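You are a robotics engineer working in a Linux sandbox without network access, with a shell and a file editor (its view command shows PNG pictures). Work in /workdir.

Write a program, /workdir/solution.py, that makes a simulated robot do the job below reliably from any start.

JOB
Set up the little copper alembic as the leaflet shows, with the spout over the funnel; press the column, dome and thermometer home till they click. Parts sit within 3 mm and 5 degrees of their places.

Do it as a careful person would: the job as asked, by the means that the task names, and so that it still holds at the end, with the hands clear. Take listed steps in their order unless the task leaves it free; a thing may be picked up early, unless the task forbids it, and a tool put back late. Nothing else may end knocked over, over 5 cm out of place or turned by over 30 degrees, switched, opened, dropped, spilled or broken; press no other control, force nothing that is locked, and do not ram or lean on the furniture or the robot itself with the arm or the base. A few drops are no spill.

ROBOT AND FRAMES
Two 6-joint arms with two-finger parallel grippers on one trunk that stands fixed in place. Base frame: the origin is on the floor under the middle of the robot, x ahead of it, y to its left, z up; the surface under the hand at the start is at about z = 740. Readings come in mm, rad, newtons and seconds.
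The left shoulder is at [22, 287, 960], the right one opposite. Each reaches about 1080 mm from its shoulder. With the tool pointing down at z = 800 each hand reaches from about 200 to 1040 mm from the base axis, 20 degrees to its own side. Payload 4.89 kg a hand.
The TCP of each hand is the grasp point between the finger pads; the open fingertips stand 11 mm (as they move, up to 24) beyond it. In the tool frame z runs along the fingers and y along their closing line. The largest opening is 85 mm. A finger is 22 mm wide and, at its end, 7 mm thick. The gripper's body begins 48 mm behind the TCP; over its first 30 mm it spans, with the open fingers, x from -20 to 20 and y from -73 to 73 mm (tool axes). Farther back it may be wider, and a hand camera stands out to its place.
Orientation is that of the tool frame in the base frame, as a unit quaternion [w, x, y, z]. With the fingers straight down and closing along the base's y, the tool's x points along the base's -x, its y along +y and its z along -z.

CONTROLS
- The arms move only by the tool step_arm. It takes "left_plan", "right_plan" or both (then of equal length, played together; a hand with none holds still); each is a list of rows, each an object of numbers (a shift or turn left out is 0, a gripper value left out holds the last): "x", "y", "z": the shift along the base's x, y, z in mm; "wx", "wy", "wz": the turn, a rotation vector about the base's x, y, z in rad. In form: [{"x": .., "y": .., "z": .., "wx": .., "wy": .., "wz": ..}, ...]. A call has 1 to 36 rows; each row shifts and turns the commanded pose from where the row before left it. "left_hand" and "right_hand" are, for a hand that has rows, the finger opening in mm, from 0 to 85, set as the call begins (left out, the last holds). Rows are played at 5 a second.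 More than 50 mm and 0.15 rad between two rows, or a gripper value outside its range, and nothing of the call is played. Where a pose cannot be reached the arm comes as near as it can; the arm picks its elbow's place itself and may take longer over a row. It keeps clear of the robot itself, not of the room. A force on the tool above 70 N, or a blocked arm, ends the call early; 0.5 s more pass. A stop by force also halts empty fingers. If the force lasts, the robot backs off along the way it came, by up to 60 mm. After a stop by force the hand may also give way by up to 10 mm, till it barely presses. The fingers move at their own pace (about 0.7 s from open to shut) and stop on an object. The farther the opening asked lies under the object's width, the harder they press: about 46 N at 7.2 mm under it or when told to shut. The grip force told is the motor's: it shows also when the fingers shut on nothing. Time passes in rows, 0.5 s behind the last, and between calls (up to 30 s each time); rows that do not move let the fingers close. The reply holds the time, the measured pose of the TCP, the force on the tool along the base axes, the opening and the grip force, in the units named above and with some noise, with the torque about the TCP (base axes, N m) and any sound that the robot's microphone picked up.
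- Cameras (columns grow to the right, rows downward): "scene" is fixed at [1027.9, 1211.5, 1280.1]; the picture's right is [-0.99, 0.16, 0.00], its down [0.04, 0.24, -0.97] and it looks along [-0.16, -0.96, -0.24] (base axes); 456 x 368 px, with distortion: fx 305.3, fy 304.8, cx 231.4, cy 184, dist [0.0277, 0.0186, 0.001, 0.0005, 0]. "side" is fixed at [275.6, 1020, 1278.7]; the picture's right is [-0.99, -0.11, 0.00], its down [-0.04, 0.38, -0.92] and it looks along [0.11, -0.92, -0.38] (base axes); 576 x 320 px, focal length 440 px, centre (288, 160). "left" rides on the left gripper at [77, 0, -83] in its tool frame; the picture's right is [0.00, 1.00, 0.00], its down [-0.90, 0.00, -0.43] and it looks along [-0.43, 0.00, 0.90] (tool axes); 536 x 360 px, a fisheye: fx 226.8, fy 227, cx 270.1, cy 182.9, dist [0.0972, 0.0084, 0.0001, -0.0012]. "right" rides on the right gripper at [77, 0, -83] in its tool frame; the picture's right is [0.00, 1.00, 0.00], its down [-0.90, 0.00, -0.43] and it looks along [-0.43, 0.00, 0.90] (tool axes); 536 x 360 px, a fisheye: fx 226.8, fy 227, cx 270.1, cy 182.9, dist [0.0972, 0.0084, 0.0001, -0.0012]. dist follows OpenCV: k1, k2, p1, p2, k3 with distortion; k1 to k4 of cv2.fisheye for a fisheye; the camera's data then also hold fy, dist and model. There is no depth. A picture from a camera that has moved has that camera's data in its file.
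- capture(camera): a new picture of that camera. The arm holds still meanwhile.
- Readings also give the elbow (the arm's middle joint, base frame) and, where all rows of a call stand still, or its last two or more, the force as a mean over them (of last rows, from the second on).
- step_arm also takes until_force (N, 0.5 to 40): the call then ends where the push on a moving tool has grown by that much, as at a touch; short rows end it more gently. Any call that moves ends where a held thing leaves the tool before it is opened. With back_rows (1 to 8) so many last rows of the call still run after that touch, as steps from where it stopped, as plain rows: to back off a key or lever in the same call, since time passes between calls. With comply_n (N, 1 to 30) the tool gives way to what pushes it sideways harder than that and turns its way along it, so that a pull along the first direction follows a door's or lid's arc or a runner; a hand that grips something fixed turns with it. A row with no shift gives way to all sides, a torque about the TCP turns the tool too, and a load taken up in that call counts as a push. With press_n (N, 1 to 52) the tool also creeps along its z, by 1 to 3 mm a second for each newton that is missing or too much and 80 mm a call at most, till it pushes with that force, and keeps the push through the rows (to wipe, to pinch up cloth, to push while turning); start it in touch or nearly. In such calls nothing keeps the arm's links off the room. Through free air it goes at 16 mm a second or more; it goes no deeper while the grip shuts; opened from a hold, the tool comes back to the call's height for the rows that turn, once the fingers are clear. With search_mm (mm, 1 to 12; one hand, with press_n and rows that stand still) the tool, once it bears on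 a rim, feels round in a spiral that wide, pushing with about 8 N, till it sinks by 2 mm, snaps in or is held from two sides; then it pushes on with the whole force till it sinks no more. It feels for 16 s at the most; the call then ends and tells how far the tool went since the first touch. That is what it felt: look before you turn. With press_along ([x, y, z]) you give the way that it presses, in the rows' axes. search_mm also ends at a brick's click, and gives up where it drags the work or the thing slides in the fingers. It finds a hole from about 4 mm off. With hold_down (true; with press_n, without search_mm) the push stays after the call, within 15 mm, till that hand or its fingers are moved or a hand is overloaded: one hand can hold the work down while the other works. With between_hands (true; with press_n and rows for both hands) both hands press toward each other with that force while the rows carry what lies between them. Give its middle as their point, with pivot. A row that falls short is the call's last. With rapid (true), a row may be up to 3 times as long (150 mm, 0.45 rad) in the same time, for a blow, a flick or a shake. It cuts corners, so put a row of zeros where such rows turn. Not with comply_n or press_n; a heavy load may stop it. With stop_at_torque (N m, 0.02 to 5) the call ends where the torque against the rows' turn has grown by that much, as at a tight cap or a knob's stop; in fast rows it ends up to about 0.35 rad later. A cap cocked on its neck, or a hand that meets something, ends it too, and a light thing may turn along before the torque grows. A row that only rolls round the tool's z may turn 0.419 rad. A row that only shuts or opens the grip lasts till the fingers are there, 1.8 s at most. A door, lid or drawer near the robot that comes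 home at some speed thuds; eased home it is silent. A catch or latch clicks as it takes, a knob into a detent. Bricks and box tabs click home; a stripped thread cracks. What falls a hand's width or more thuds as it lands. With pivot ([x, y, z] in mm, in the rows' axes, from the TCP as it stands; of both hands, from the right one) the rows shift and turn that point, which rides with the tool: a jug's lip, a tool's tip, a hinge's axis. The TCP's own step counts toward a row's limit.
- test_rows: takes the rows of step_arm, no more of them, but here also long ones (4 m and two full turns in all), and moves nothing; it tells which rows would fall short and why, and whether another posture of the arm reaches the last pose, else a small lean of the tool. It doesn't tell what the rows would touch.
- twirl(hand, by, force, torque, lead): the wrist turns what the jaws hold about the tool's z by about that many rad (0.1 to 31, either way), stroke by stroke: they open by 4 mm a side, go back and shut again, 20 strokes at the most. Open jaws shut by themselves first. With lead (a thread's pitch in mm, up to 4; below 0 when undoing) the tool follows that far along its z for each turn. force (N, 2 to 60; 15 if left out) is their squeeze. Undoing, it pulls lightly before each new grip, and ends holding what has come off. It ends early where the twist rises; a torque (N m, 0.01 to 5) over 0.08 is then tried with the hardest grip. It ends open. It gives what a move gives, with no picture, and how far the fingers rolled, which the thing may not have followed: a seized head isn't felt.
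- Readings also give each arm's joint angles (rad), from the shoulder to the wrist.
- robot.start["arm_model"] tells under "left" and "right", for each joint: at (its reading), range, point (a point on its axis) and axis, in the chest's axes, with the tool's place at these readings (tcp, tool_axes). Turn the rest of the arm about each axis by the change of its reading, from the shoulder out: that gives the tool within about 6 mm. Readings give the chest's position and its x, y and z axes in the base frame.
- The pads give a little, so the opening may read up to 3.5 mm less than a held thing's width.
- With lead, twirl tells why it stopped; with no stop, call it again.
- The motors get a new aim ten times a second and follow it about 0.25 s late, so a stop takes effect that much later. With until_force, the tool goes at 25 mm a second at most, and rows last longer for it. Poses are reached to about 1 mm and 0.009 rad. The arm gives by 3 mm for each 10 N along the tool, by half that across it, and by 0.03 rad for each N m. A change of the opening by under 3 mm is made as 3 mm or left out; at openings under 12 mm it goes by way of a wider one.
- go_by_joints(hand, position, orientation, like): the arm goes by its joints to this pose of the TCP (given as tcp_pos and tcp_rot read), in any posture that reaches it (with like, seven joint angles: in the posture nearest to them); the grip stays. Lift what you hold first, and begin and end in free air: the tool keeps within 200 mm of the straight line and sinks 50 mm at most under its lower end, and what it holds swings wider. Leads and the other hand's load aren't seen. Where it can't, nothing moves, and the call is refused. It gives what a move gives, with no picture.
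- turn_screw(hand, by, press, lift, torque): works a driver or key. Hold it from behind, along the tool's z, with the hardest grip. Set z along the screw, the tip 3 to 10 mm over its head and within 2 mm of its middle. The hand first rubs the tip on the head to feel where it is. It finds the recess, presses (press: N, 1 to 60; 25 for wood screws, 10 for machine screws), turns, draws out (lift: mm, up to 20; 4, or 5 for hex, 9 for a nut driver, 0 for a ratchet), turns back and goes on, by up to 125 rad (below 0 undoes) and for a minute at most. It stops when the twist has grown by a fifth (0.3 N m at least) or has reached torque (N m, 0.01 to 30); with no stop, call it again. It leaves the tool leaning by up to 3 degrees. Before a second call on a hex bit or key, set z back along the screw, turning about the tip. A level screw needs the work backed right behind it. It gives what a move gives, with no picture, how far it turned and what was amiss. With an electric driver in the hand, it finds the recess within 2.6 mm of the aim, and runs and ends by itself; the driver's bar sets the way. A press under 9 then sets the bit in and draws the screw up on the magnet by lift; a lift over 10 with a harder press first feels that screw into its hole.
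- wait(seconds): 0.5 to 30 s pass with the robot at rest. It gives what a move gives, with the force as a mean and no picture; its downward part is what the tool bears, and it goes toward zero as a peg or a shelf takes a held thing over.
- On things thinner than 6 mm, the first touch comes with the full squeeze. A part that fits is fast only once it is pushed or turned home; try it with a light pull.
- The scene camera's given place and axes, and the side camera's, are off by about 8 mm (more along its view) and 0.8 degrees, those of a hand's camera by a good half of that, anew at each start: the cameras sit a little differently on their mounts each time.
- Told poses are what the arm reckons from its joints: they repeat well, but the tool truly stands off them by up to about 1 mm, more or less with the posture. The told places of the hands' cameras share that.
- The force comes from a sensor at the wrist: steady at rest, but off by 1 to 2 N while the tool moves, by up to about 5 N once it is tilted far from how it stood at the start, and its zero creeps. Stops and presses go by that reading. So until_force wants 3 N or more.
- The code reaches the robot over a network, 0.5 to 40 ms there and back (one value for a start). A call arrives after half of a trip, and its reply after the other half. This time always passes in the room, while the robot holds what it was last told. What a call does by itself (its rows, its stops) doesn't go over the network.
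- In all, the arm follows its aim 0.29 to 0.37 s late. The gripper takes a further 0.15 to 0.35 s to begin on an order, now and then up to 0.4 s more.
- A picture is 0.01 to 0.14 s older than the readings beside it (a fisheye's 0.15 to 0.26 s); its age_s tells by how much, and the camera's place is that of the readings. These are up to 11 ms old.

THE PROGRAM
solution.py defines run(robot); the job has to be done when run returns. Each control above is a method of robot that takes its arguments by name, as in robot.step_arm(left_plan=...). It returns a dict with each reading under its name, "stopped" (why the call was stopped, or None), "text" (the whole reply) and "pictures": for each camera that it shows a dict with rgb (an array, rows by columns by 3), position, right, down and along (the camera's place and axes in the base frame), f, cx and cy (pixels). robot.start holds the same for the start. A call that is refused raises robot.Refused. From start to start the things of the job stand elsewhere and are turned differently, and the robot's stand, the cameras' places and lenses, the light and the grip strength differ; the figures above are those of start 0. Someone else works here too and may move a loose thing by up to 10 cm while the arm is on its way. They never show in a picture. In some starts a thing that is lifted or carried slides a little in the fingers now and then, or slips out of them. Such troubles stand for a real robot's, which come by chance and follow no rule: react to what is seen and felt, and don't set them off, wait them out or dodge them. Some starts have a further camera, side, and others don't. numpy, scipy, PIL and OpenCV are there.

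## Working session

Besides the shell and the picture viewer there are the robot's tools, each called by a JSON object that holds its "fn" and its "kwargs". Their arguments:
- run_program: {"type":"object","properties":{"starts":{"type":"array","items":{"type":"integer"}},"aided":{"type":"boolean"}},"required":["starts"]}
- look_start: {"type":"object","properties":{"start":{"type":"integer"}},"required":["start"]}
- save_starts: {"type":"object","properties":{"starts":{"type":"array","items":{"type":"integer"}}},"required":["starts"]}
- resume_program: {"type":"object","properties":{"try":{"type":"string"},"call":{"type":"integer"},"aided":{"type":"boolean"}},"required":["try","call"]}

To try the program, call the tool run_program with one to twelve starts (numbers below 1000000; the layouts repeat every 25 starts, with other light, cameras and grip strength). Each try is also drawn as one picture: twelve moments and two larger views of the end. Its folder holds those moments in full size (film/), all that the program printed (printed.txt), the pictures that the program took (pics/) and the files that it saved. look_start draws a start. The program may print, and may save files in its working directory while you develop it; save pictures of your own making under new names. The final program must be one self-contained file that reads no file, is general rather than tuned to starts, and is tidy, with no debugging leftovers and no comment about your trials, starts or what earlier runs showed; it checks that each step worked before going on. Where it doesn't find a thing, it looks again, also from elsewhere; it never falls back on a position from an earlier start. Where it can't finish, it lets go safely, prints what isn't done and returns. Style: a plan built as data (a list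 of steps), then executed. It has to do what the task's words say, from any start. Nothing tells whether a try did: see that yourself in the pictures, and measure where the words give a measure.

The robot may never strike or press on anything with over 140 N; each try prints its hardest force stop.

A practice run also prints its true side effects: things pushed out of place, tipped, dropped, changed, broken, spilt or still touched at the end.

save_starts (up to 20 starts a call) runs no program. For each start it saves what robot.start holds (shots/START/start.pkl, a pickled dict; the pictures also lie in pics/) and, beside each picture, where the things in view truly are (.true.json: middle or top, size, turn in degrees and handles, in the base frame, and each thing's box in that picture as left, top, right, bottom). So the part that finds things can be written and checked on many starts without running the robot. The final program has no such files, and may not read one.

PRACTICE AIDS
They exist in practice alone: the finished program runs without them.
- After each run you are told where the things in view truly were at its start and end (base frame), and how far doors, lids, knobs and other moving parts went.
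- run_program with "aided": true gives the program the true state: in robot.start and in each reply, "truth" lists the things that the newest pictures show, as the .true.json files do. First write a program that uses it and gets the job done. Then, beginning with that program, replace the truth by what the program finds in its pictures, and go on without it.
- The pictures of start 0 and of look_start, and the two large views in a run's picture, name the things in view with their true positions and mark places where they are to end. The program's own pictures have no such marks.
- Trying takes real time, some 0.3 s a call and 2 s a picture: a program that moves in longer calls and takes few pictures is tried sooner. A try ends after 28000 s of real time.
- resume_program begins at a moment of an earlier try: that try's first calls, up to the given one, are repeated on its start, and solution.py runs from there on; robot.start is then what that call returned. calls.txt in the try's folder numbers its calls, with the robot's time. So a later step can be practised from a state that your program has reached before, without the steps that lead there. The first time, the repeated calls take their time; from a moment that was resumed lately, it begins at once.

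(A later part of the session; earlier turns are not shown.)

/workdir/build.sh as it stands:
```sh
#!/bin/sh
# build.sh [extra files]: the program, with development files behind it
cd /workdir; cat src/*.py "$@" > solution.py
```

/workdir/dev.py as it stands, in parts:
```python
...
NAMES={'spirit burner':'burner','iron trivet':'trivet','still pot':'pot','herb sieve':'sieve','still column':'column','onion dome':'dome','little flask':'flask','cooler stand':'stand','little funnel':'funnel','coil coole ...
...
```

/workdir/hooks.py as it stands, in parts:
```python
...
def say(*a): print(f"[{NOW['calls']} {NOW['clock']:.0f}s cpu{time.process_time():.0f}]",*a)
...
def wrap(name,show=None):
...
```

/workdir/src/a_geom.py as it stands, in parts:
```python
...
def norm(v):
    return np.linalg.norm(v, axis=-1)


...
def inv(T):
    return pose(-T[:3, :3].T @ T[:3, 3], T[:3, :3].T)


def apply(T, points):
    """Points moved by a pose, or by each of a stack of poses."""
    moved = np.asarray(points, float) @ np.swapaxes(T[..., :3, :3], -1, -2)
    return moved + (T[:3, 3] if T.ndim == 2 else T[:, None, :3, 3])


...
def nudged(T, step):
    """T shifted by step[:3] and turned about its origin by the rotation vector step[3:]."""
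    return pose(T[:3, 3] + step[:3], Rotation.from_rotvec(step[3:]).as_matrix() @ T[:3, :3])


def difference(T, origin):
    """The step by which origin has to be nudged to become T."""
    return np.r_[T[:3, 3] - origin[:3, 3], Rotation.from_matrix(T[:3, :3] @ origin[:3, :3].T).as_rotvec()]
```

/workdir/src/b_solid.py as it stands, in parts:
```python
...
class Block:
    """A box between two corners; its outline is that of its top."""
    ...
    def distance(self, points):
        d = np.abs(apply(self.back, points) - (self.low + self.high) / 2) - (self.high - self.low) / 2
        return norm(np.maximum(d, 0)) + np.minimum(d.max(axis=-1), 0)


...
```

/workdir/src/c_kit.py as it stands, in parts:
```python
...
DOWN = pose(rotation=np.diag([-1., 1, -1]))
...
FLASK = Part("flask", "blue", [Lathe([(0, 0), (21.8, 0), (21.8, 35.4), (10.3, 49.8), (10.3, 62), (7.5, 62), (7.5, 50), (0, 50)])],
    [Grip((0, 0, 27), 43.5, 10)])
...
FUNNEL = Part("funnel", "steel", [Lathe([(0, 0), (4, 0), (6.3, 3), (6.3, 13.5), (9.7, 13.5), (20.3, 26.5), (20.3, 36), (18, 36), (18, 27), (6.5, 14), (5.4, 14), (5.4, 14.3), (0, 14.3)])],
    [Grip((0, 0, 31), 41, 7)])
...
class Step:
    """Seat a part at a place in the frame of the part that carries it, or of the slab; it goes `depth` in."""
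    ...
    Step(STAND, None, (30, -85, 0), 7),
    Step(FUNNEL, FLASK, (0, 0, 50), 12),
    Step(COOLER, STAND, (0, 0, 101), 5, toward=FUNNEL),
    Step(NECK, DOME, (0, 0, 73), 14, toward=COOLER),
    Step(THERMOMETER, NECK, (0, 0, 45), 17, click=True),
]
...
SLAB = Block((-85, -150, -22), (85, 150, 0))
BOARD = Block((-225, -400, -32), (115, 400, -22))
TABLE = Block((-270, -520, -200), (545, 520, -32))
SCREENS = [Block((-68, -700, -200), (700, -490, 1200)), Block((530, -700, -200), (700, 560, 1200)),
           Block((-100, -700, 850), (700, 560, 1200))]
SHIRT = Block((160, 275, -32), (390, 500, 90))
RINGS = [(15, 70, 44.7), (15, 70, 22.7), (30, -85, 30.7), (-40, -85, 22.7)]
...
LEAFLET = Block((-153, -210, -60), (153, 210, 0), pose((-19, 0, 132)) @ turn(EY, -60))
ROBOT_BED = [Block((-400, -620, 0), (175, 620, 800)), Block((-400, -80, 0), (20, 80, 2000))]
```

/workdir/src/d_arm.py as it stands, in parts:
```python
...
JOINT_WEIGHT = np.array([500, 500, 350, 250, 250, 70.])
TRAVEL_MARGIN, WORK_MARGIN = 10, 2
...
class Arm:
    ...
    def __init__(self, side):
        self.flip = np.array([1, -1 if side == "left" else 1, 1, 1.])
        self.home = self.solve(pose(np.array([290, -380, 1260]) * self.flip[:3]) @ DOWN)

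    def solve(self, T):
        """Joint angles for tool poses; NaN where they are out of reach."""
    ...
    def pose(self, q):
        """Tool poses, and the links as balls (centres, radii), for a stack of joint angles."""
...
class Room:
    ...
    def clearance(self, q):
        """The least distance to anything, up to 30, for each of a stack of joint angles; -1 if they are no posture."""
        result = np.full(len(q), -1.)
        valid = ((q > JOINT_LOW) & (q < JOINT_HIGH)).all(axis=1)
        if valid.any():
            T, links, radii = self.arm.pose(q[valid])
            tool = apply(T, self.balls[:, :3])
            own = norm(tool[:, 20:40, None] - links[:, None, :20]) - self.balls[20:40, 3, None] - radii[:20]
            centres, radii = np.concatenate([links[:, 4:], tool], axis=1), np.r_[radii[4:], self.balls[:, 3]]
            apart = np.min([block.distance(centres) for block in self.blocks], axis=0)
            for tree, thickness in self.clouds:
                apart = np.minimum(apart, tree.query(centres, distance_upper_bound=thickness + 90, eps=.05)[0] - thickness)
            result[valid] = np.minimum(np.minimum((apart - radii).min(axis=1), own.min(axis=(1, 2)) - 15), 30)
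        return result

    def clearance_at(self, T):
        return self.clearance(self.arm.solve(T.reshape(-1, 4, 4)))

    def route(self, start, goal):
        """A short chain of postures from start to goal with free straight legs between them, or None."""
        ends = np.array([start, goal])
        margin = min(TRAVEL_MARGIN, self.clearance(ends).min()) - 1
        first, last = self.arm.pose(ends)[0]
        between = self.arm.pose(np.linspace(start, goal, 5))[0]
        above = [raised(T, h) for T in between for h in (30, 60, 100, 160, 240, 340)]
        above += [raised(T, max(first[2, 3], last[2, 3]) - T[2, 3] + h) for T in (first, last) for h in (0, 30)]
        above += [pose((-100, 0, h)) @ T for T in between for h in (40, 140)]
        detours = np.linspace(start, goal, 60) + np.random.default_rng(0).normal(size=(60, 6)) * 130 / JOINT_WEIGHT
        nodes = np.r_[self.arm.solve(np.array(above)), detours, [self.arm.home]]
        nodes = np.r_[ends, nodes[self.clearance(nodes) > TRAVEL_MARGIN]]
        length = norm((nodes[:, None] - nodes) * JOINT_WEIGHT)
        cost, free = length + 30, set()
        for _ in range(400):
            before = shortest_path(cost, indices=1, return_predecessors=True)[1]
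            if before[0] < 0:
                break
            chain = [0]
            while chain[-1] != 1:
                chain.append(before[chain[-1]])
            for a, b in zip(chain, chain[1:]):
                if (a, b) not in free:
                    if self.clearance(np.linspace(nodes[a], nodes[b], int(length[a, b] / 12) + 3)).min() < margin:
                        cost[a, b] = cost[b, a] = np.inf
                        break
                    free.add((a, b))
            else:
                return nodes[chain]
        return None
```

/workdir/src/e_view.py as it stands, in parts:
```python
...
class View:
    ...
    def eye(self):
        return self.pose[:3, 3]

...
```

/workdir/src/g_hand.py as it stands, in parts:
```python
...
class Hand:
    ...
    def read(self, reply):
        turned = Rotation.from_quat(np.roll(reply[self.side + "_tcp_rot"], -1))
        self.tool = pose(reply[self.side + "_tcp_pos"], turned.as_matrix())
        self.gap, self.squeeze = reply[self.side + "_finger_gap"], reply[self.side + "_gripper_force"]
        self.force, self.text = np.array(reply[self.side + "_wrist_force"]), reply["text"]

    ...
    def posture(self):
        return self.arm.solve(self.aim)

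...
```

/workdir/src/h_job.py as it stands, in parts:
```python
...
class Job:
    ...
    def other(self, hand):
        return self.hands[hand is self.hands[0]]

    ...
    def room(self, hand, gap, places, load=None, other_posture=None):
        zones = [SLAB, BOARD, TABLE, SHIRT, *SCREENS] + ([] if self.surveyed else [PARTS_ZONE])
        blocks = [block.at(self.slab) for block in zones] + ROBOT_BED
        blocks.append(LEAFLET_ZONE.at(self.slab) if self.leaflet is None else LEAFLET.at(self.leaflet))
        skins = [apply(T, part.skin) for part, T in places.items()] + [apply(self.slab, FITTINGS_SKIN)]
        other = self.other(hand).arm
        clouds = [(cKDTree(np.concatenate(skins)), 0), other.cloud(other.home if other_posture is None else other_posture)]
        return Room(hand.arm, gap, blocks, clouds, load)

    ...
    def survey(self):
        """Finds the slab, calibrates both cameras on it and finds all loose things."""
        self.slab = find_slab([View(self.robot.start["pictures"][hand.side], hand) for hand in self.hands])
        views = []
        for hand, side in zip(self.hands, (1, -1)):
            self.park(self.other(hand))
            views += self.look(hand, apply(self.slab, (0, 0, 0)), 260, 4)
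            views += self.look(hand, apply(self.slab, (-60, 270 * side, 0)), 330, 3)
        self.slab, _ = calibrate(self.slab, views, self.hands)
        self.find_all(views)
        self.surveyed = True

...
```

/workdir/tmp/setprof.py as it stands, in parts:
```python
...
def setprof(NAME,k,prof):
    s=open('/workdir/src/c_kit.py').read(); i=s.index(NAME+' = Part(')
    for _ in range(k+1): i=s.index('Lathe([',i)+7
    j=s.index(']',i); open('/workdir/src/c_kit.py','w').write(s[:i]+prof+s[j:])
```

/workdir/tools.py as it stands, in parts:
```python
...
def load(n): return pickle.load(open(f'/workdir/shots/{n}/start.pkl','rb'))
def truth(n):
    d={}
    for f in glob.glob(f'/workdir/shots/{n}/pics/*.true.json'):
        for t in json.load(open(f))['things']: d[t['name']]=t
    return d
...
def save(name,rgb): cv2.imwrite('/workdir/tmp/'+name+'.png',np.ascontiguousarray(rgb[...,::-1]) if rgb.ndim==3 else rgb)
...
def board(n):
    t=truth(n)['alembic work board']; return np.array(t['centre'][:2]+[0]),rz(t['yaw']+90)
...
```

```bash
cd /workdir && ls runs/009_start0 runs/009_start0/film && cat runs/009_start0/printed.txt | cut -c1-200 | head -150
```

```text
runs/009_start0:
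calls.txt
film
film.png
log.pkl
pics
printed.txt
solution.py

runs/009_start0/film:
00_0s.png
01_31s.png
02_73s.png
03_109s.png
04_179s.png
05_234s.png
06_335s.png
07_426s.png
08_601s.png
09_744s.png
10_983s.png
11_1091s.png
[35 118s cpu5] slab [525.7 -49.4 771.7] [array([-4.4,  2.5,  3.3, -0.1,  0. ,  0.2]), array([-1.5, -2.7, -3.2, -0.1,  0.3,  0.4])]
[35 118s cpu6]  measure burner [139.4 126.1 -31.5] tilt 1.2 hd -0.0 [   0.7 1435.7] err [1.  0.7 0.3] true [740.0, 782.0] 0
[35 118s cpu7]  measure trivet [-134.1  369.9  -22. ] tilt 0.1 hd -0.1 [   0.7 3002.3] err [ 0.4  0.5 -0.2] true [750.0, 812.0] 0
[35 118s cpu9]  measure pot [ 87.2 255.9 -21.2] tilt 0.2 hd -0.1 [   0.7 3530.4] err [0.7 0.5 0.6] true [750.0, 840.0] 0
[35 118s cpu10]  measure sieve [-173.    91.   -21.3] tilt 0.4 hd -0.1 [   0.7 1710.1] err [0.6 0.5 0.5] true [750.0, 788.0] 0
[35 118s cpu11]  measure column [-40.  215.2 -22. ] tilt 0.3 hd -0.1 [   0.7 3714.2] err [ 0.6  0.8 -0.3] true [750.0, 802.0] 0
[35 118s cpu12]  measure dome [-160.2  207.1  -21.8] tilt 0.1 hd -0.0 [   0.7 1841.4] err [0.4 0.6 0.4] true [750.0, 837.0] 0
[35 118s cpu13]  measure flask [-114.2 -394.9  -21.5] tilt 1.6 hd -0.0 [   0.7 1232.1] err [ 0.7 -0.4  0.2] true [750.0, 812.0] 0
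[35 118s cpu14]  measure stand [  55.2 -225.4  -21.8] tilt 0.1 hd -0.0 [   0.7 3392.1] err [ 1.   0.2 -0. ] true [750.0, 856.0] 0
[35 118s cpu15]  measure funnel [ -88.6 -223.6  -22.8] tilt 2.1 hd -0.0 [   0.7 1696.1] err [ 1.2  1.  -1. ] true [750.0, 786.0] 0
[35 118s cpu16]  measure cooler [  16.2 -335.9  -22.5] tilt 0.6 hd 156.6 [   0.7 2638.5] err [ 1.   0.4 -0.2] true [750.0, 835.0] 0
[35 118s cpu18]  measure swan neck [-169.6    0.1   54.9] tilt 0.6 hd -90.2 [   0.7 4238. ] err [1.1 0.1 1.1] true [752.0, 887.0] 0
[35 118s cpu19]  measure thermometer [-191.3 -224.2  -22.6] tilt 1.8 hd 0.1 [  0.7 541.8] err [ 0.5 -0.7 -0.4] true [750.0, 779.0] 0
[35 118s cpu20]  carry burner left 5.6 lean 1.0 0.0
[42 160s cpu21]  measure burner [139.5 125.4 -31.5] tilt 2.0 hd -0.0 [  0.7 469. ] err [1.2 0.  0.3] true [740.0, 782.0] 0
[42 160s cpu21]  carry burner left 5.5 lean 2.0 0.0
[44 166s cpu22]  measure burner [139.4 125.8 -31.4] tilt 1.3 hd 0.0 [  0.7 760.2] err [1.1 0.4 0.4] true [740.0, 782.0] 0
[53 183s cpu22]   over 21.2 [0.3 0.2] [ 0.4 -0.2  0.6]
[54 188s cpu22]   touch 1.4 [ 0.1 -0. ] [ 0.9 -0.2  1.1]
[55 190s cpu22]   press 8 1.3 [ 0.1 -0.1] [-1.3  1.   7.7]
[65 218s cpu23]  measure burner [14.7 70.   0.9] tilt 0.3 hd 0.1 [  0.7 754.6] err [0.4 0.5 0.6] true [772.0, 814.0] 0
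[65 218s cpu24]  carry trivet left 2.5 lean 0.0 0.0
[70 234s cpu25]  measure trivet [-134.4  369.9  -22. ] tilt 0.1 hd -0.2 [   0.7 2458.8] err [ 0.1  0.4 -0.3] true [750.0, 812.0] 0
[70 234s cpu26]  carry trivet left 2.5 lean 0.0 0.0
[72 238s cpu26]  measure trivet [-134.3  370.   -22. ] tilt 0.0 hd -0.5 [   0.7 3528.9] err [ 0.2  0.5 -0.3] true [750.0, 812.0] 0
[81 258s cpu27]   over 20.8 [-0.   0.1] [0.3 0.1 0.3]
[82 262s cpu27]   touch 3.6 [-0.2  0.5] [-0.3  0.4 -0.3]
[83 265s cpu27]   press 8 -0.0 [-0.1  0.4] [-2.9  1.7  8. ]
[93 294s cpu28]  measure trivet [15.7 69.4  0.3] tilt 0.1 hd 0.2 [   0.7 3505.6] err [0.4 0.  0.1] true [772.0, 834.0] 0
[93 294s cpu29]  carry pot left 6.1 lean 0.0 0.0
[98 308s cpu30]  measure pot [ 86.7 255.8 -21.5] tilt 0.1 hd 0.2 [   0.7 1643.4] err [0.3 0.4 0.2] true [750.0, 840.0] 0
[98 308s cpu31]  carry pot left 6.1 lean 0.0 0.0
[100 311s cpu31]  measure pot [ 87.  255.9 -21.5] tilt 0.2 hd 0.4 [   0.7 2426. ] err [0.5 0.5 0.3] true [750.0, 840.0] 0
[109 330s cpu32]   over 21.2 [-0.2 -0.1] [ 1.1  0.3 -1.8]
[110 335s cpu32]   touch 0.1 [ 0.4 -0.1] [-0.1  0.3 -1.5]
[111 337s cpu32]   press 8 0.1 [-0.1 -0.3] [-1.5  1.2  4.9]
[121 365s cpu33]  measure pot [15.9 69.1 55.2] tilt 0.3 hd -0.0 [   0.7 2429.7] err [ 0.6 -0.3 -0.1] true [827.0, 917.0] 0
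[121 365s cpu34]  carry sieve right 3.4 lean 0.0 0.0
[127 390s cpu35]  measure sieve [-172.6   90.9  -20.5] tilt 1.7 hd 0.0 [  0.7 617.7] err [1.1 0.4 1.3] true [750.0, 788.0] 0
[127 390s cpu35]  carry sieve right 3.4 lean 2.0 0.0
[129 394s cpu36]  measure sieve [-172.6   90.7  -20.9] tilt 1.4 hd 0.1 [  0.7 936.6] err [1.1 0.2 0.8] true [750.0, 788.0] 0
[139 413s cpu36]   over 35.8 [0.  0.2] [-0.1  0.2 -0.3]
[141 421s cpu36]   touch 0.9 [0.  0.3] [-0.4  0.1  0.7]
[142 424s cpu36]   press 8 0.5 [-0.2  0.5] [-2.  -1.5  9. ]
[152 452s cpu37]  measure sieve [ 15.6  69.3 123.4] tilt 0.2 hd -15.2 [  0.6 679.8] err [ 0.2 -0.1  0.1] true [895.0, 933.0] 0
[152 452s cpu38]  carry column right 5.0 lean 0.0 0.0
[156 464s cpu39]  measure column [-40.  215.1 -22. ] tilt 0.1 hd -0.0 [   0.7 1442.1] err [ 0.6  0.7 -0.2] true [750.0, 802.0] 0
[156 464s cpu40]  carry column right 5.0 lean 0.0 0.0
[158 467s cpu41]  measure column [-39.9 215.2 -22.1] tilt 0.3 hd -0.0 [   0.7 2219.8] err [ 0.7  0.7 -0.4] true [750.0, 802.0] 0
[168 487s cpu42]   over 26.1 [-0.3  0.3] [-0.1  0.4 -0.9]
[169 494s cpu42]   touch 0.7 [-0.5  0.4] [0.2 0.6 1. ]
[170 496s cpu42]   press 12 0.6 [-0.1  0.7] [-0.3  0.  10.9]
[171 498s cpu42]   press 20 0.5 [0.3 0.4] [-1.6  0.6 19.4]
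[172 500s cpu42]   press 28 -4.4 [0.6 0.6] [-0.7  0.  24.2]
[173 502s cpu42]    robot: ['heard: snap'] at [541.5, 20.3, 936.1] gap 70.1 of 8 rows /do:column/seat:column
[173 502s cpu42]   press 36 -7.9 [0.  0.6] [-5.2 -3.4 34.7]
[183 532s cpu43]  measure column [ 16.   69.7 132.3] tilt 0.4 hd -44.7 [   0.6 2184.7] err [ 0.6  0.3 -1. ] true [905.0, 957.0] 0
[183 532s cpu44]  carry dome right 1.2 lean 0.0 0.0
[187 544s cpu45]  measure dome [-160.3  207.5  -22. ] tilt 0.5 hd -0.1 [  0.7 841.9] err [0.3 1.  0.3] true [750.0, 837.0] 0
[187 544s cpu45]  carry dome right 1.3 lean 0.0 0.0
[189 548s cpu46]  measure dome [-160.3  207.3  -22. ] tilt 0.3 hd -0.2 [   0.7 1233.2] err [0.3 0.8 0.3] true [750.0, 837.0] 0
[199 567s cpu47]   over 26.4 [ 0.  -0.4] [ 0.1  0.  -1.1]
[200 573s cpu47]   touch 2.0 [0.6 0.1] [-0.1  0.   0.5]
[201 576s cpu47]   press 12 1.8 [0.5 0.2] [-1.2 -0.9 10.4]
[202 578s cpu47]   press 20 1.7 [0.6 0.3] [-1.9 -1.6 18.7]
[203 580s cpu47]   press 28 1.5 [0.7 0.3] [-2.8 -2.3 26.7]
[204 582s cpu47]   press 36 -1.9 [0.7 0.6] [-1.1 -1.3 33.2]
[205 584s cpu47]    robot: ['heard: snap'] at [541.9, 20.4, 1034.8] gap 20.8 of 8 rows /do:dome/seat:dome
[205 584s cpu47]   press 44 -3.4 [0.5 0.1] [-5.  -3.9 42. ]
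[215 614s cpu48]  measure dome [ 16.3  69.9 173.1] tilt 0.1 hd -14.9 [   0.7 1299.7] err [0.  0.5 0.4] true [945.0, 1032.0] 0
[215 614s cpu49]  carry flask right 2.2 lean 2.0 0.0
[220 631s cpu49]  measure flask [-114.8 -394.9  -21.7] tilt 1.5 hd -0.1 [  0.7 533. ] err [ 0.1 -0.4  0.1] true [750.0, 812.0] 0
[220 631s cpu50]  carry flask right 2.2 lean 1.0 0.0
[222 636s cpu50]  measure flask [-113.8 -394.5  -21.8] tilt 0.3 hd -0.1 [  0.7 835.8] err [ 1.1  0.1 -0.1] true [750.0, 812.0] 0
[231 655s cpu50]   over 20.9 [ 0.1 -0.6] [-0.5  0.9 -0.3]
[232 661s cpu50]   touch 0.4 [ 0.4 -0.2] [0.2 0.8 0.3]
[233 663s cpu50]   press 8 0.3 [ 0.5 -0.1] [-1.9  0.1  7.4]
[242 683s cpu51]  measure flask [-39.2 -84.8   0.2] tilt 0.5 hd 45.0 [  0.6 889. ] err [ 0.6  0.8 -0.1] true [772.0, 834.0] 0
[242 683s cpu53]  carry stand right 7.4 lean 0.0 0.0
[246 696s cpu54]  measure stand [  55.4 -225.3  -22. ] tilt 0.1 hd -0.1 [   0.6 1135.8] err [ 1.2  0.3 -0.3] true [750.0, 856.0] 0
[246 696s cpu55]  carry stand right 7.4 lean 0.0 0.0
[248 704s cpu56]  measure stand [  55.4 -225.2  -22.1] tilt 0.2 hd -0.2 [   0.6 1620.2] err [ 1.2  0.4 -0.4] true [750.0, 856.0] 0
[257 721s cpu56]   over 21.3 [0.5 0.3] [-0.7  0.8 -3.6]
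[258 726s cpu56]   touch -0.1 [0.6 0.2] [-0.4  0.5 -2.7]
[259 729s cpu56]   press 8 -0.2 [0.3 0.4] [-1.7  0.3  2.7]
[268 749s cpu57]  measure stand [ 30.3 -83.5  -0.1] tilt 0.9 hd -0.3 [   0.5 1899.8] err [ 1.   1.1 -0.3] true [772.0, 878.0] 0
[268 749s cpu58]  carry funnel right 1.1 lean 2.0 0.0
[272 761s cpu59]  measure funnel [ -88.3 -224.8  -22.2] tilt 1.4 hd 0.0 [  0.6 624.2] err [ 1.5 -0.3 -0.4] true [750.0, 786.0] 0
[272 761s cpu60]  carry funnel right 1.1 lean 1.0 0.0
[274 764s cpu60]  measure funnel [ -88.6 -224.4  -22.4] tilt 0.8 hd 0.1 [  0.6 938.1] err [ 1.2  0.1 -0.6] true [750.0, 786.0] 0
[283 782s cpu60]   over 26.1 [-0.2 -0. ] [-0.3  0.5 -0.2]
[284 788s cpu60]   touch -2.7 [-0.  -0.2] [-0.4  0.7  1. ]
[285 791s cpu60]   press 8 -2.8 [ 0.4 -0.1] [-1.1  0.3  7.8]
[296 822s cpu61]  measure funnel [-39.6 -85.8  48.2] tilt 0.9 hd 14.7 [  0.7 895.3] err [ 0.2 -0.2 -0.1] true [820.0, 856.0] 0
[296 822s cpu63]  carry cooler right 3.7 lean 15.0 15.0
[300 835s cpu64]  measure cooler [  16.4 -335.5  -21.7] tilt 0.6 hd 157.6 [   0.6 1521.8] err [1.3 0.8 0.5] true [750.0, 835.0] 0
[300 835s cpu64]  carry cooler right 3.7 lean 15.0 15.0
[302 839s cpu65]  measure cooler [  16.2 -335.9  -21.8] tilt 0.3 hd 157.8 [   0.6 2309.1] err [1.  0.4 0.5] true [750.0, 835.0] 0
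[311 858s cpu66]   over 19.4 [-0.1  0.1] [-1.1  1.2 -2.4]
[312 863s cpu66]   touch -0.6 [0.4 0. ] [-1.5  0.8 -2.5]
[313 865s cpu66]   press 8 -0.8 [0.6 0.3] [-2.3 -0.5  6. ]
[323 893s cpu67]  measure cooler [ 30.4 -84.5  99.9] tilt 0.3 hd -179.0 [   0.6 2121.9] err [0.7 0.8 0.2] true [872.0, 957.0] 0
[323 893s cpu68]  carry swan neck left 1.6 lean 1.0 0.0
[330 918s cpu69]  measure swan neck [-170.7   -1.5   53.4] tilt 0.6 hd -90.0 [   0.6 1453. ] err [-0.  -1.5 -0.3] true [752.0, 887.0] 0
[330 918s cpu69]  carry swan neck left 1.6 lean 1.0 0.0
[332 926s cpu70]  measure swan neck [-170.3   -0.9   54. ] tilt 0.5 hd -90.1 [   0.6 1947.9] err [ 0.4 -0.9  0.2] true [752.0, 887.0] 0
[341 944s cpu70]   over 27.7 [ 0.1 -0.1] [ 0.6 -0.1  0.2]
[342 951s cpu70]   touch -0.3 [0.4 0.2] [0.4 0.6 1.8]
[343 953s cpu70]   press 8 -0.8 [0.2 0.4] [0.1 0.9 7. ]
[352 974s cpu71]  measure swan neck [ 17.1  70.3 246.6] tilt 0.5 hd -85.3 [   0.7 1889.3] err [ 0.7 -0.3  1.8] true [943.0, 1078.0] 0
[352 974s cpu72]  carry thermometer right 3.6 lean 2.0 0.0
[358 998s cpu73]  measure thermometer [-190.8 -224.2  -22. ] tilt 2.6 hd 0.1 [  0.7 271.9] err [ 1.1 -0.7  0.2] true [750.0, 779.0] 0
[358 998s cpu73]  carry thermometer right 3.6 lean 3.0 0.0
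[360 1003s cpu73]  measure thermometer [-191.5 -223.5  -22.6] tilt 2.5 hd 0.0 [  0.7 418.5] err [ 0.3 -0.  -0.4] true [750.0, 779.0] 0
[370 1025s cpu74]   over 31.3 [ 0.3 -0. ] [0.  1.5 0. ]
[371 1030s cpu74]   touch 13.6 [0.3 0.4] [-0.5  1.2  0.2]
[372 1047s cpu74]   search 8.3 [ 0.5 -1.4] [-2.3 -0.9  8.4]
[373 1049s cpu74]   press 12 8.3 [ 0.7 -1. ] [-1.8 -1.1 11.5]
[374 1051s cpu74]    robot: ['heard: snap'] at [542.5, 20.3, 1108.1] gap 31.2 of 8 rows /do:thermometer/seat:thermometer
[374 1051s cpu74]   press 20 4.1 [ 0.3 -0.7] [-1.4 -2.1 18.7]
[384 1080s cpu74]  measure thermometer [ 21.1  68.8 292.6] tilt 9.1 hd 15.7 [  0.6 428.1] err [ 4.8 -0.6 -0.2] true [1064.0, 1094.0] 1
[386 1091s cpu75] end
```

View /workdir/start0/pics/000_side.png

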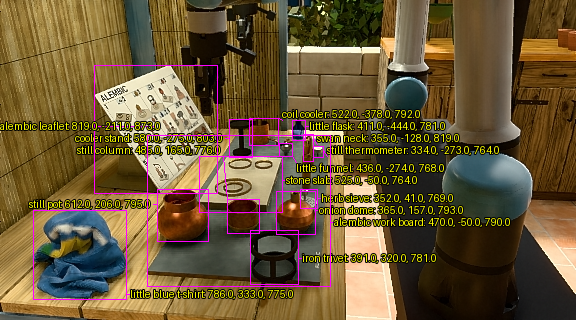

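```bash
cd /workdir && cat > tmp/dist.py <<'E'
exec(open('/workdir/dev.py').read())
import json
im=np.full((900,1100,3),255,np.uint8)
def px(p): return (int(550-p[1]),int(600-p[0]))
for b in (SLAB,BOARD,TABLE,SHIRT): cv2.rectangle(im,px(b.low),px(b.high),(0,0,0),1)
rng=np.random.default_rng(1); col={k:tuple(int(c) for c in rng.integers(0,220,3)) for k in NAMES}
for n in range(25):
    o,R=board(n); slab=pose(o+R@[55,0,0]+[0,0,772],R); t=truth(n); s=[]
    for k in NAMES:
        if k not in t: s.append('MISSING '+k); continue
        p=apply(inv(slab),t[k]['centre']); cv2.circle(im,px(p),5,col[k],-1)
        if t[k].get('tilt',0)>2: s.append(f"{NAMES[k]}:{t[k]['tilt']}"); cv2.circle(im,px(p),9,col[k],1)
    print(n,slab[:3,3].round(),s)
save('a',cv2.resize(im,None,fx=.7,fy=.7,interpolation=cv2.INTER_AREA))
print(truth(5)['little funnel']); print(truth(0)['coil cooler']); print(truth(0).keys())
E
rm -f tmp/a.png; python tmp/dist.py
```

```text
0 [525. -50. 772.] []
1 [625.  50. 772.] ['cooler:4']
2 [475.   0. 772.] ['trivet:8']
3 [525.  50. 772.] []
4 [525.  50. 772.] []
5 [475.   0. 772.] ['trivet:11', 'pot:10', 'funnel:58']
6 [ 475. -100.  772.] ['pot:16']
7 [475.  50. 772.] ['trivet:13', 'pot:10', 'cooler:18']
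8 [ 475. -100.  772.] []
9 [725.  50. 772.] ['pot:13', 'cooler:9']
10 [475.   0. 772.] ['burner:15', 'cooler:10']
11 [575. -50. 772.] ['trivet:11', 'stand:11']
12 [760. -18. 772.] ['pot:11', 'cooler:4']
13 [525. -50. 772.] ['cooler:19']
14 [475.   0. 772.] ['pot:11']
15 [525.  50. 772.] ['trivet:8', 'cooler:10']
16 [475.   0. 772.] ['trivet:13']
17 [525.  50. 772.] ['trivet:9']
18 [475.   0. 772.] ['trivet:11', 'pot:13']
19 [475.   0. 772.] ['trivet:13', 'cooler:10']
20 [575.  50. 772.] ['trivet:9']
21 [625.  50. 772.] []
22 [525.  50. 772.] ['stand:14']
23 [475.  50. 772.] ['burner:31', 'cooler:15']
24 [525.  50. 772.] ['burner:17', 'pot:14', 'sieve:18', 'flask:16']
{'name': 'little funnel', 'centre': [371.0, -416.0, 753.0], 'size': [41.0, 41.0, 36.0], 'yaw': -16.0, 'tilt': 58, 'foot_top_z': [721.0, 784.0]}
{'name': 'coil cooler', 'centre': [522.0, -378.0, 792.0], 'size': [66.0, 107.0, 85.0], 'yaw': -112.0, 'tilt': 0, 'foot_top_z': [750.0, 835.0], 'box': [-9, 106, 42, 169]}
dict_keys(['spirit burner', 'iron trivet', 'still pot', 'herb sieve', 'cooler stand', 'coil cooler', 'little flask', 'little funnel', 'swan neck', 'still column', 'onion dome', 'still thermometer', 'stone slab', 'alembic work board', 'alembic leaflet', 'little blue t-shirt'])
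```

View /workdir/tmp/a.png

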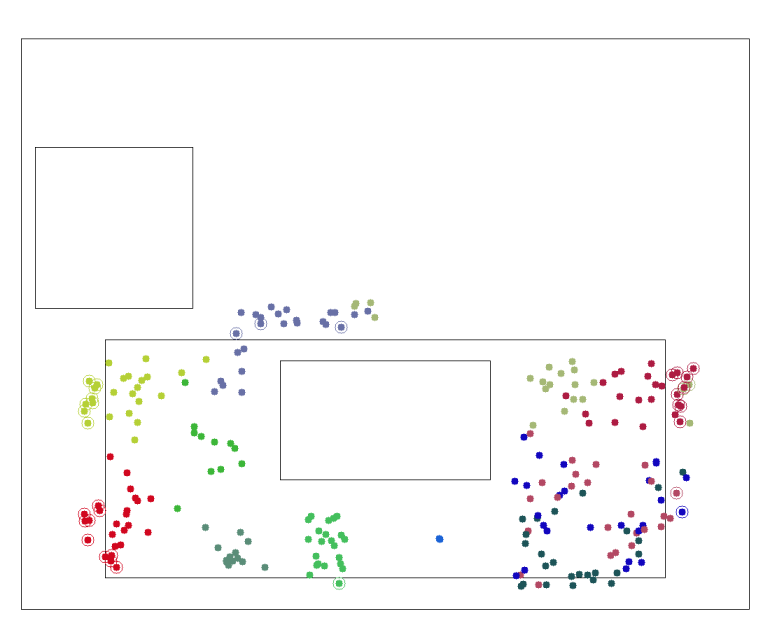

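```bash
cd /workdir && python - <<'E'
import re
s=open('src/c_kit.py').read()
s=s.replace('''SHIRT = Block''','''TOWEL_RAIL = [Block((-500, -550, 670), (700, -505, 710)), Block((-505, -550, 670), (-450, -505, 1300)),
              Block((-160, -555, 400), (700, -495, 710))]
SHIRT = Block''')
s=s.replace('ROBOT_BED = [Block((-400, -620, 0), (175, 620, 800)), Block((-400, -80, 0), (20, 80, 2000))]','''ROBOT_BODY = [Block((-400, -620, 0), (175, 620, 800)), Block((-400, -80, 0), (20, 80, 2000)),
              Block((-150, -120, 1400), (50, 120, 1600))]''')
s=s.replace('Step(FUNNEL, FLASK, (0, 0, 50), 12)','Step(FUNNEL, FLASK, (0, 0, 48), 14)').replace('(0, 0, 101), 5,','(0, 0, 100), 6,').replace('(0, 0, 73), 14,','(0, 0, 72), 15,').replace('(0, 0, 45), 17,','(0, 0, 47), 15,')
open('src/c_kit.py','w').write(s)
s=open('src/h_job.py').read()
s=s.replace('ROBOT_BED','ROBOT_BODY').replace('*SCREENS]','*SCREENS, *TOWEL_RAIL]')
open('src/h_job.py','w').write(s)
E
cat > tmp/home.py <<'E'
exec(open('/workdir/dev.py').read())
class Rb: pass
for n in range(25):
    r=Rb(); r.start=load(n); j=Job(r); o,R=board(n); j.slab=pose(o+R@[55,0,0]+[0,0,772],R); out=[]
    for h in j.hands:
        room=j.room(h,85,{},None,j.other(h).posture)
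        H=[pose(np.array(p)*h.arm.flip[:3])@DOWN for p in [(270,-330,1110),(290,-380,1060),(250,-300,1060),(300,-330,1030),(330,-330,1100)]]
        out.append((room.clearance(h.posture[None]).round(),room.clearance_at(np.array(H)).round()))
    print(n,out)
h=j.hands[1]; print([h.arm.solve(pose(p)@DOWN) for p in [(270,-330,1110),(290,-380,1060),(250,-300,1060),(300,-330,1030),(330,-330,1100)]])
E
python tmp/home.py
```

```text
0 [(array([30.]), array([30., 12., 30., 30., 30.])), (array([7.]), array([30., 12., 30., 30., 30.]))]
1 [(array([30.]), array([30., 12., 30., 30., 30.])), (array([30.]), array([30., 12., 30., 30., 30.]))]
2 [(array([30.]), array([30., 12., 30., 30., 30.])), (array([30.]), array([30., 12., 30., 30., 30.]))]
3 [(array([30.]), array([30., 12., 30., 30., 30.])), (array([29.]), array([30., 12., 30., 30., 30.]))]
4 [(array([30.]), array([30., 12., 30., 30., 30.])), (array([22.]), array([30., 12., 30., 30., 30.]))]
5 [(array([30.]), array([30., 12., 30., 30., 30.])), (array([30.]), array([30., 12., 30., 30., 30.]))]
6 [(array([30.]), array([30., 12., 30., 30., 30.])), (array([30.]), array([30., 12., 30., 30., 30.]))]
7 [(array([30.]), array([30., 12., 30., 30., 30.])), (array([30.]), array([30., 12., 30., 30., 30.]))]
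8 [(array([30.]), array([30., 12., 30., 30., 30.])), (array([30.]), array([30., 12., 30., 30., 30.]))]
9 [(array([30.]), array([30., 12., 30., 30., 30.])), (array([30.]), array([30., 12., 30., 30., 30.]))]
10 [(array([30.]), array([30., 12., 30., 30., 30.])), (array([30.]), array([30., 12., 30., 30., 30.]))]
11 [(array([30.]), array([30., 12., 30., 30., 30.])), (array([30.]), array([30., 12., 30., 30., 30.]))]
12 [(array([30.]), array([30., 12., 30., 30., 30.])), (array([30.]), array([30., 12., 30., 30., 30.]))]
13 [(array([30.]), array([30., 12., 30., 30., 30.])), (array([30.]), array([30., 12., 30., 30., 30.]))]
14 [(array([30.]), array([30., 12., 30., 30., 30.])), (array([30.]), array([30., 12., 30., 30., 30.]))]
15 [(array([30.]), array([30., 12., 30., 30., 30.])), (array([14.]), array([30., 12., 30., 30., 30.]))]
16 [(array([30.]), array([30., 12., 30., 30., 30.])), (array([30.]), array([30., 12., 30., 30., 30.]))]
17 [(array([30.]), array([30., 12., 30., 30., 30.])), (array([22.]), array([30., 12., 30., 30., 30.]))]
18 [(array([30.]), array([30., 12., 30., 30., 30.])), (array([30.]), array([30., 12., 30., 30., 30.]))]
19 [(array([30.]), array([30., 12., 30., 30., 30.])), (array([-13.]), array([30., 12., 30., 30., 30.]))]
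20 [(array([30.]), array([30., 12., 30., 30., 30.])), (array([9.]), array([30., 12., 30., 30., 30.]))]
21 [(array([30.]), array([30., 12., 30., 30., 30.])), (array([15.]), array([30., 12., 30., 30., 30.]))]
22 [(array([30.]), array([30., 12., 30., 30., 30.])), (array([17.]), array([30., 12., 30., 30., 30.]))]
23 [(array([30.]), array([30., 12., 30., 30., 30.])), (array([30.]), array([30., 12., 30., 30., 30.]))]
24 [(array([30.]), array([30., 12., 30., 30., 30.])), (array([10.]), array([30., 12., 30., 30., 30.]))]
[array([-0.22, -0.77,  2.12,  1.34,  1.57, -0.22]), array([-0.44, -0.78,  2.25,  1.47,  1.57, -0.44]), array([-0.08, -0.81,  2.26,  1.44,  1.57, -0.08]), array([-0.19, -0.7 ,  2.3 ,  1.61,  1.57, -0.19]), array([-0.17, -0.6 ,  2.09,  1.49,  1.57, -0.17])]
```

```bash
cd /workdir && python - <<'E'
s=open('src/d_arm.py').read()
s=s.replace("[290, -380, 1260]","[270, -330, 1110]")
s=s.replace("for each of a stack of joint angles; -1 if they are no posture","for each of a stack of joint angles; -99 out of range")
s=s.replace("result = np.full(len(q), -1.)","result = np.full(len(q), -99.)")
s=s.replace("        margin = min(TRAVEL_MARGIN, self.clearance(ends).min()) - 1\n","")
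s=s.replace("""        length = norm((nodes[:, None] - nodes) * JOINT_WEIGHT)
""","""        length, slack = norm((nodes[:, None] - nodes) * JOINT_WEIGHT), self.clearance(nodes)
""")
s=s.replace("""                    if self.clearance(np.linspace(nodes[a], nodes[b], int(length[a, b] / 12) + 3)).min() < margin:
""","""                    count = int(length[a, b] / 12) + 3
                    gain = np.linspace(0, 0.06 * length[a, b], count)
                    needed = np.minimum(np.minimum(slack[a] + gain, slack[b] + gain[::-1]), TRAVEL_MARGIN) - 1
                    if (self.clearance(np.linspace(nodes[a], nodes[b], count)) < needed).any():
""")
open('src/d_arm.py','w').write(s)
s=open('src/h_job.py').read()
s=s.replace("(-60, 270 * side, 0)), 330, 3)","(-50, 300 * side, 0)), 320, 4)")
open('src/h_job.py','w').write(s)
E
cat > e8.py <<'E'
Job.find_all=lambda self,views: say('slab',self.slab[:3,3],[difference(h.mount,np.eye(4))*[1,1,1,57,57,57] for h in self.hands])
wrap('survey')
def _run(robot):
    j=Job(robot); j.survey()
E
./build.sh hooks.py e8.py; for n in 0 3 7 9 12 19 24; do timeout 100 python tmp/dry.py $n 2>&1 | tail -3; done
```

```text
[41 118s cpu3] slab [525. -50. 772.] [array([0., 0., 0., 0., 0., 0.]), array([0., 0., 0., 0., 0., 0.])]
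[41 118s cpu3] end
solution.Trouble: the right arm has no free way

[0 0s cpu6] end
solution.Trouble: the right arm has no free way

[0 0s cpu4] end
[41 116s cpu5] slab [725.  50. 772.] [array([0., 0., 0., 0., 0., 0.]), array([0., 0., 0., 0., 0., 0.])]
[41 116s cpu5] end
[38 102s cpu4] slab [759.9 -18.1 772. ] [array([0., 0., 0., 0., 0., 0.]), array([0., 0., 0., 0., 0., 0.])]
[38 102s cpu4] end
[39 108s cpu4] slab [475.   0. 772.] [array([0., 0., 0., 0., 0., 0.]), array([0., 0., 0., 0., 0., 0.])]
[39 108s cpu4] end
solution.Trouble: the right arm has no free way

[0 0s cpu5] end
```

```bash
cd /workdir && cat > tmp/home.py <<'E'
exec(open('/workdir/dev.py').read())
class Rb: pass
for n in (3,7,24,19):
    r=Rb(); r.start=load(n); j=Job(r); o,R=board(n); j.slab=pose(o+R@[55,0,0]+[0,0,772],R); out=[]
    h=j.hands[1]; room=j.room(h,85,{},None,j.other(h).posture)
    Q=np.linspace(h.posture,h.arm.home,12)
    print(n,h.tool[:3,3],j.other(h).tool[:3,3],h.posture,room.clearance(Q).round())
    T,links,radii=h.arm.pose(Q)
    for k,b in enumerate(room.blocks):
        d=(b.distance(links[:,4:])-radii[4:])
        if d.min()<12: print('   block',k,b.low,b.high,d.min(1).round(),d.argmin(1))
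E
python tmp/home.py
```

```text
3 [ 549.1 -112.4 1013.9] [ 563.   366.1 1035. ] [0.33 0.21 1.67 1.88 1.57 0.33] [ 29.  14.   5.   1.   4. -13.   3.  30.  29.  30.  30.  30.]
   block 7 [-500. -550.  670.] [ 700. -505.  710.] [29. 14.  5.  1.  8. 33. 41. 33. 29. 30. 33. 40.] [ 6  6  6  6  6  6 10 17 17 17 17 17]
   block 8 [-505. -550.  670.] [-450. -505. 1300.] [49. 20.  5.  1.  6. 30. 41. 47. 51. 54. 57. 59.] [ 6  6  6  6  6  6 10 12 13 14 15 16]
   block 9 [-160. -555.  400.] [ 700. -495.  710.] [ 80.  66.  51.  26.   4. -13.   3.  35.  71.  84.  88.  99.] [12 13 14 17 17 17 17 17 17 24 24 24]
7 [ 553.9  -85.9 1094.2] [ 539.4  395.4 1039. ] [0.37 0.21 1.46 1.67 1.57 0.37] [ 30.  16.   5.   1.   2.  -9. -26. -12.   7.  15.  26.  30.]
   block 4 [ -68. -700. -200.] [ 700. -490. 1200.] [100.  83.  62.  33.  10.  15.  43.  79.  98. 101. 111. 126.] [13 14 17 17 17 17 17 17 26 26 26 24]
   block 7 [-500. -550.  670.] [ 700. -505.  710.] [32. 16.  5.  1.  2.  9.  9.  5.  7. 15. 26. 40.] [ 6  6  6  6  6  6 17 17 17 17 17 17]
   block 8 [-505. -550.  670.] [-450. -505. 1300.] [86. 50. 19.  1.  2.  8. 30. 39. 46. 54. 63. 73.] [ 6  6  6  6  6  6  6 11 12 13 14 15]
   block 9 [-160. -555.  400.] [ 700. -495.  710.] [ 72.  60.  47.  34.  13.  -9. -26. -12.  23.  59.  73.  73.] [11 12 13 14 17 17 17 17 17 17 24 24]
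24 [ 537.7 -158.4 1084.3] [ 624.   355.  1013.7] [0.25 0.09 1.62 1.72 1.57 0.25] [ 10.   4.   1.   3. -14.  -6.  18.  16.  18.  23.  30.  30.]
   block 7 [-500. -550.  670.] [ 700. -505.  710.] [10.  4.  1.  7. 28. 24. 18. 16. 18. 23. 31. 40.] [ 6  6  6  6  6 17 17 17 17 17 17 17]
   block 8 [-505. -550.  670.] [-450. -505. 1300.] [13.  4.  1.  5. 25. 34. 38. 43. 47. 51. 54. 59.] [ 6  6  6  6  6 11 12 13 13 14 15 16]
   block 9 [-160. -555.  400.] [ 700. -495.  710.] [ 59.  45.  22.   3. -14.  -6.  22.  53.  85.  84.  89.  99.] [14 17 17 17 17 17 17 17 24 24 24 24]
19 [ 671.5 -268.7 1010.3] [ 511.5  229.3 1025.4] [0.03 0.33 1.52 1.85 1.57 0.03] [-13.  10.  -1.  -9. -16. -15. -18. -12.  20.  30.  30.  30.]
   block 4 [ -68. -700. -200.] [ 700. -490. 1200.] [ 22.  10.  -1.  -9. -16.  -8.  26.  66. 106. 121. 139. 161.] [17 17 17 17 17 17 17 17 17 24 24 24]
   block 9 [-160. -555.  400.] [ 700. -495.  710.] [ 27.  15.   4.  -4. -11. -15. -18. -12.  20.  57.  94. 121.] [17 17 17 17 17 17 17 17 17 17 17 24]
```

```bash
cd /workdir && python - <<'E'
s=open('src/d_arm.py').read()
s=s.replace("[270, -330, 1110]","[270, -320, 1060]")
s=s.replace("""        above += [pose((-100, 0, h)) @ T for T in between for h in (40, 140)]
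""","""        above += [pose((-100, 0, h)) @ T for T in between for h in (40, 140)]
        above += [nudged(first, share * difference(last, first)) for share in (0.25, 0.5, 0.75)]
""")
open('src/d_arm.py','w').write(s)
s=open('src/c_kit.py').read()
s=s.replace("""[Block((-500, -550, 670), (700, -505, 710)), Block((-505, -550, 670), (-450, -505, 1300)),
              Block((-160, -555, 400), (700, -495, 710))]""","""[Block((-495, -540, 678), (700, -516, 702)), Block((-495, -540, 678), (-460, -516, 1300)),
              Block((-150, -550, 410), (700, -500, 705))]""")
open('src/c_kit.py','w').write(s)
E
./build.sh hooks.py e8.py; for n in $(seq 0 24); do timeout 100 python tmp/dry.py $n 2>&1 | tail -3 | head -1 | cut -c1-60; done
```

```text
[40 115s cpu4] slab [525. -50. 772.] [array([0., 0., 0., 0.,
[41 128s cpu3] slab [625.  50. 772.] [array([0., 0., 0., 0.,
[39 106s cpu4] slab [475.   0. 772.] [array([0., 0., 0., 0.,
[44 135s cpu7] slab [525.  50. 772.] [array([0., 0., 0., 0.,
[41 126s cpu3] slab [525.  50. 772.] [array([0., 0., 0., 0.,
[39 105s cpu3] slab [475.   0. 772.] [array([0., 0., 0., 0.,
[38 105s cpu3] slab [ 475. -100.  772.] [array([0., 0., 0., 
[43 137s cpu3] slab [475.  50. 772.] [array([0., 0., 0., 0.,
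[42 117s cpu4] slab [ 475. -100.  772.] [array([0., 0., 0., 
[40 113s cpu3] slab [725.  50. 772.] [array([0., 0., 0., 0.,
[43 137s cpu4] slab [475.   0. 772.] [array([0., 0., 0., 0.,
[43 136s cpu4] slab [575. -50. 772.] [array([0., 0., 0., 0.,
[38 101s cpu4] slab [759.9 -18.1 772. ] [array([0., 0., 0., 
[38 103s cpu4] slab [525. -50. 772.] [array([0., 0., 0., 0.,
[42 115s cpu4] slab [475.   0. 772.] [array([0., 0., 0., 0.,
[43 136s cpu4] slab [525.  50. 772.] [array([0., 0., 0., 0.,
[42 116s cpu4] slab [475.   0. 772.] [array([0., 0., 0., 0.,
[40 108s cpu4] slab [525.  50. 772.] [array([0., 0., 0., 0.,
[40 107s cpu4] slab [475.   0. 772.] [array([0., 0., 0., 0.,
[39 108s cpu5] slab [475.   0. 772.] [array([0., 0., 0., 0.,
[41 126s cpu4] slab [575.  50. 772.] [array([0., 0., 0., 0.,
[41 125s cpu4] slab [625.  50. 772.] [array([0., 0., 0., 0.,
[42 130s cpu4] slab [525.  50. 772.] [array([0., 0., 0., 0.,
[43 137s cpu5] slab [475.  50. 772.] [array([0., 0., 0., 0.,
[41 120s cpu4] slab [525.  50. 772.] [array([0., 0., 0., 0.,
```

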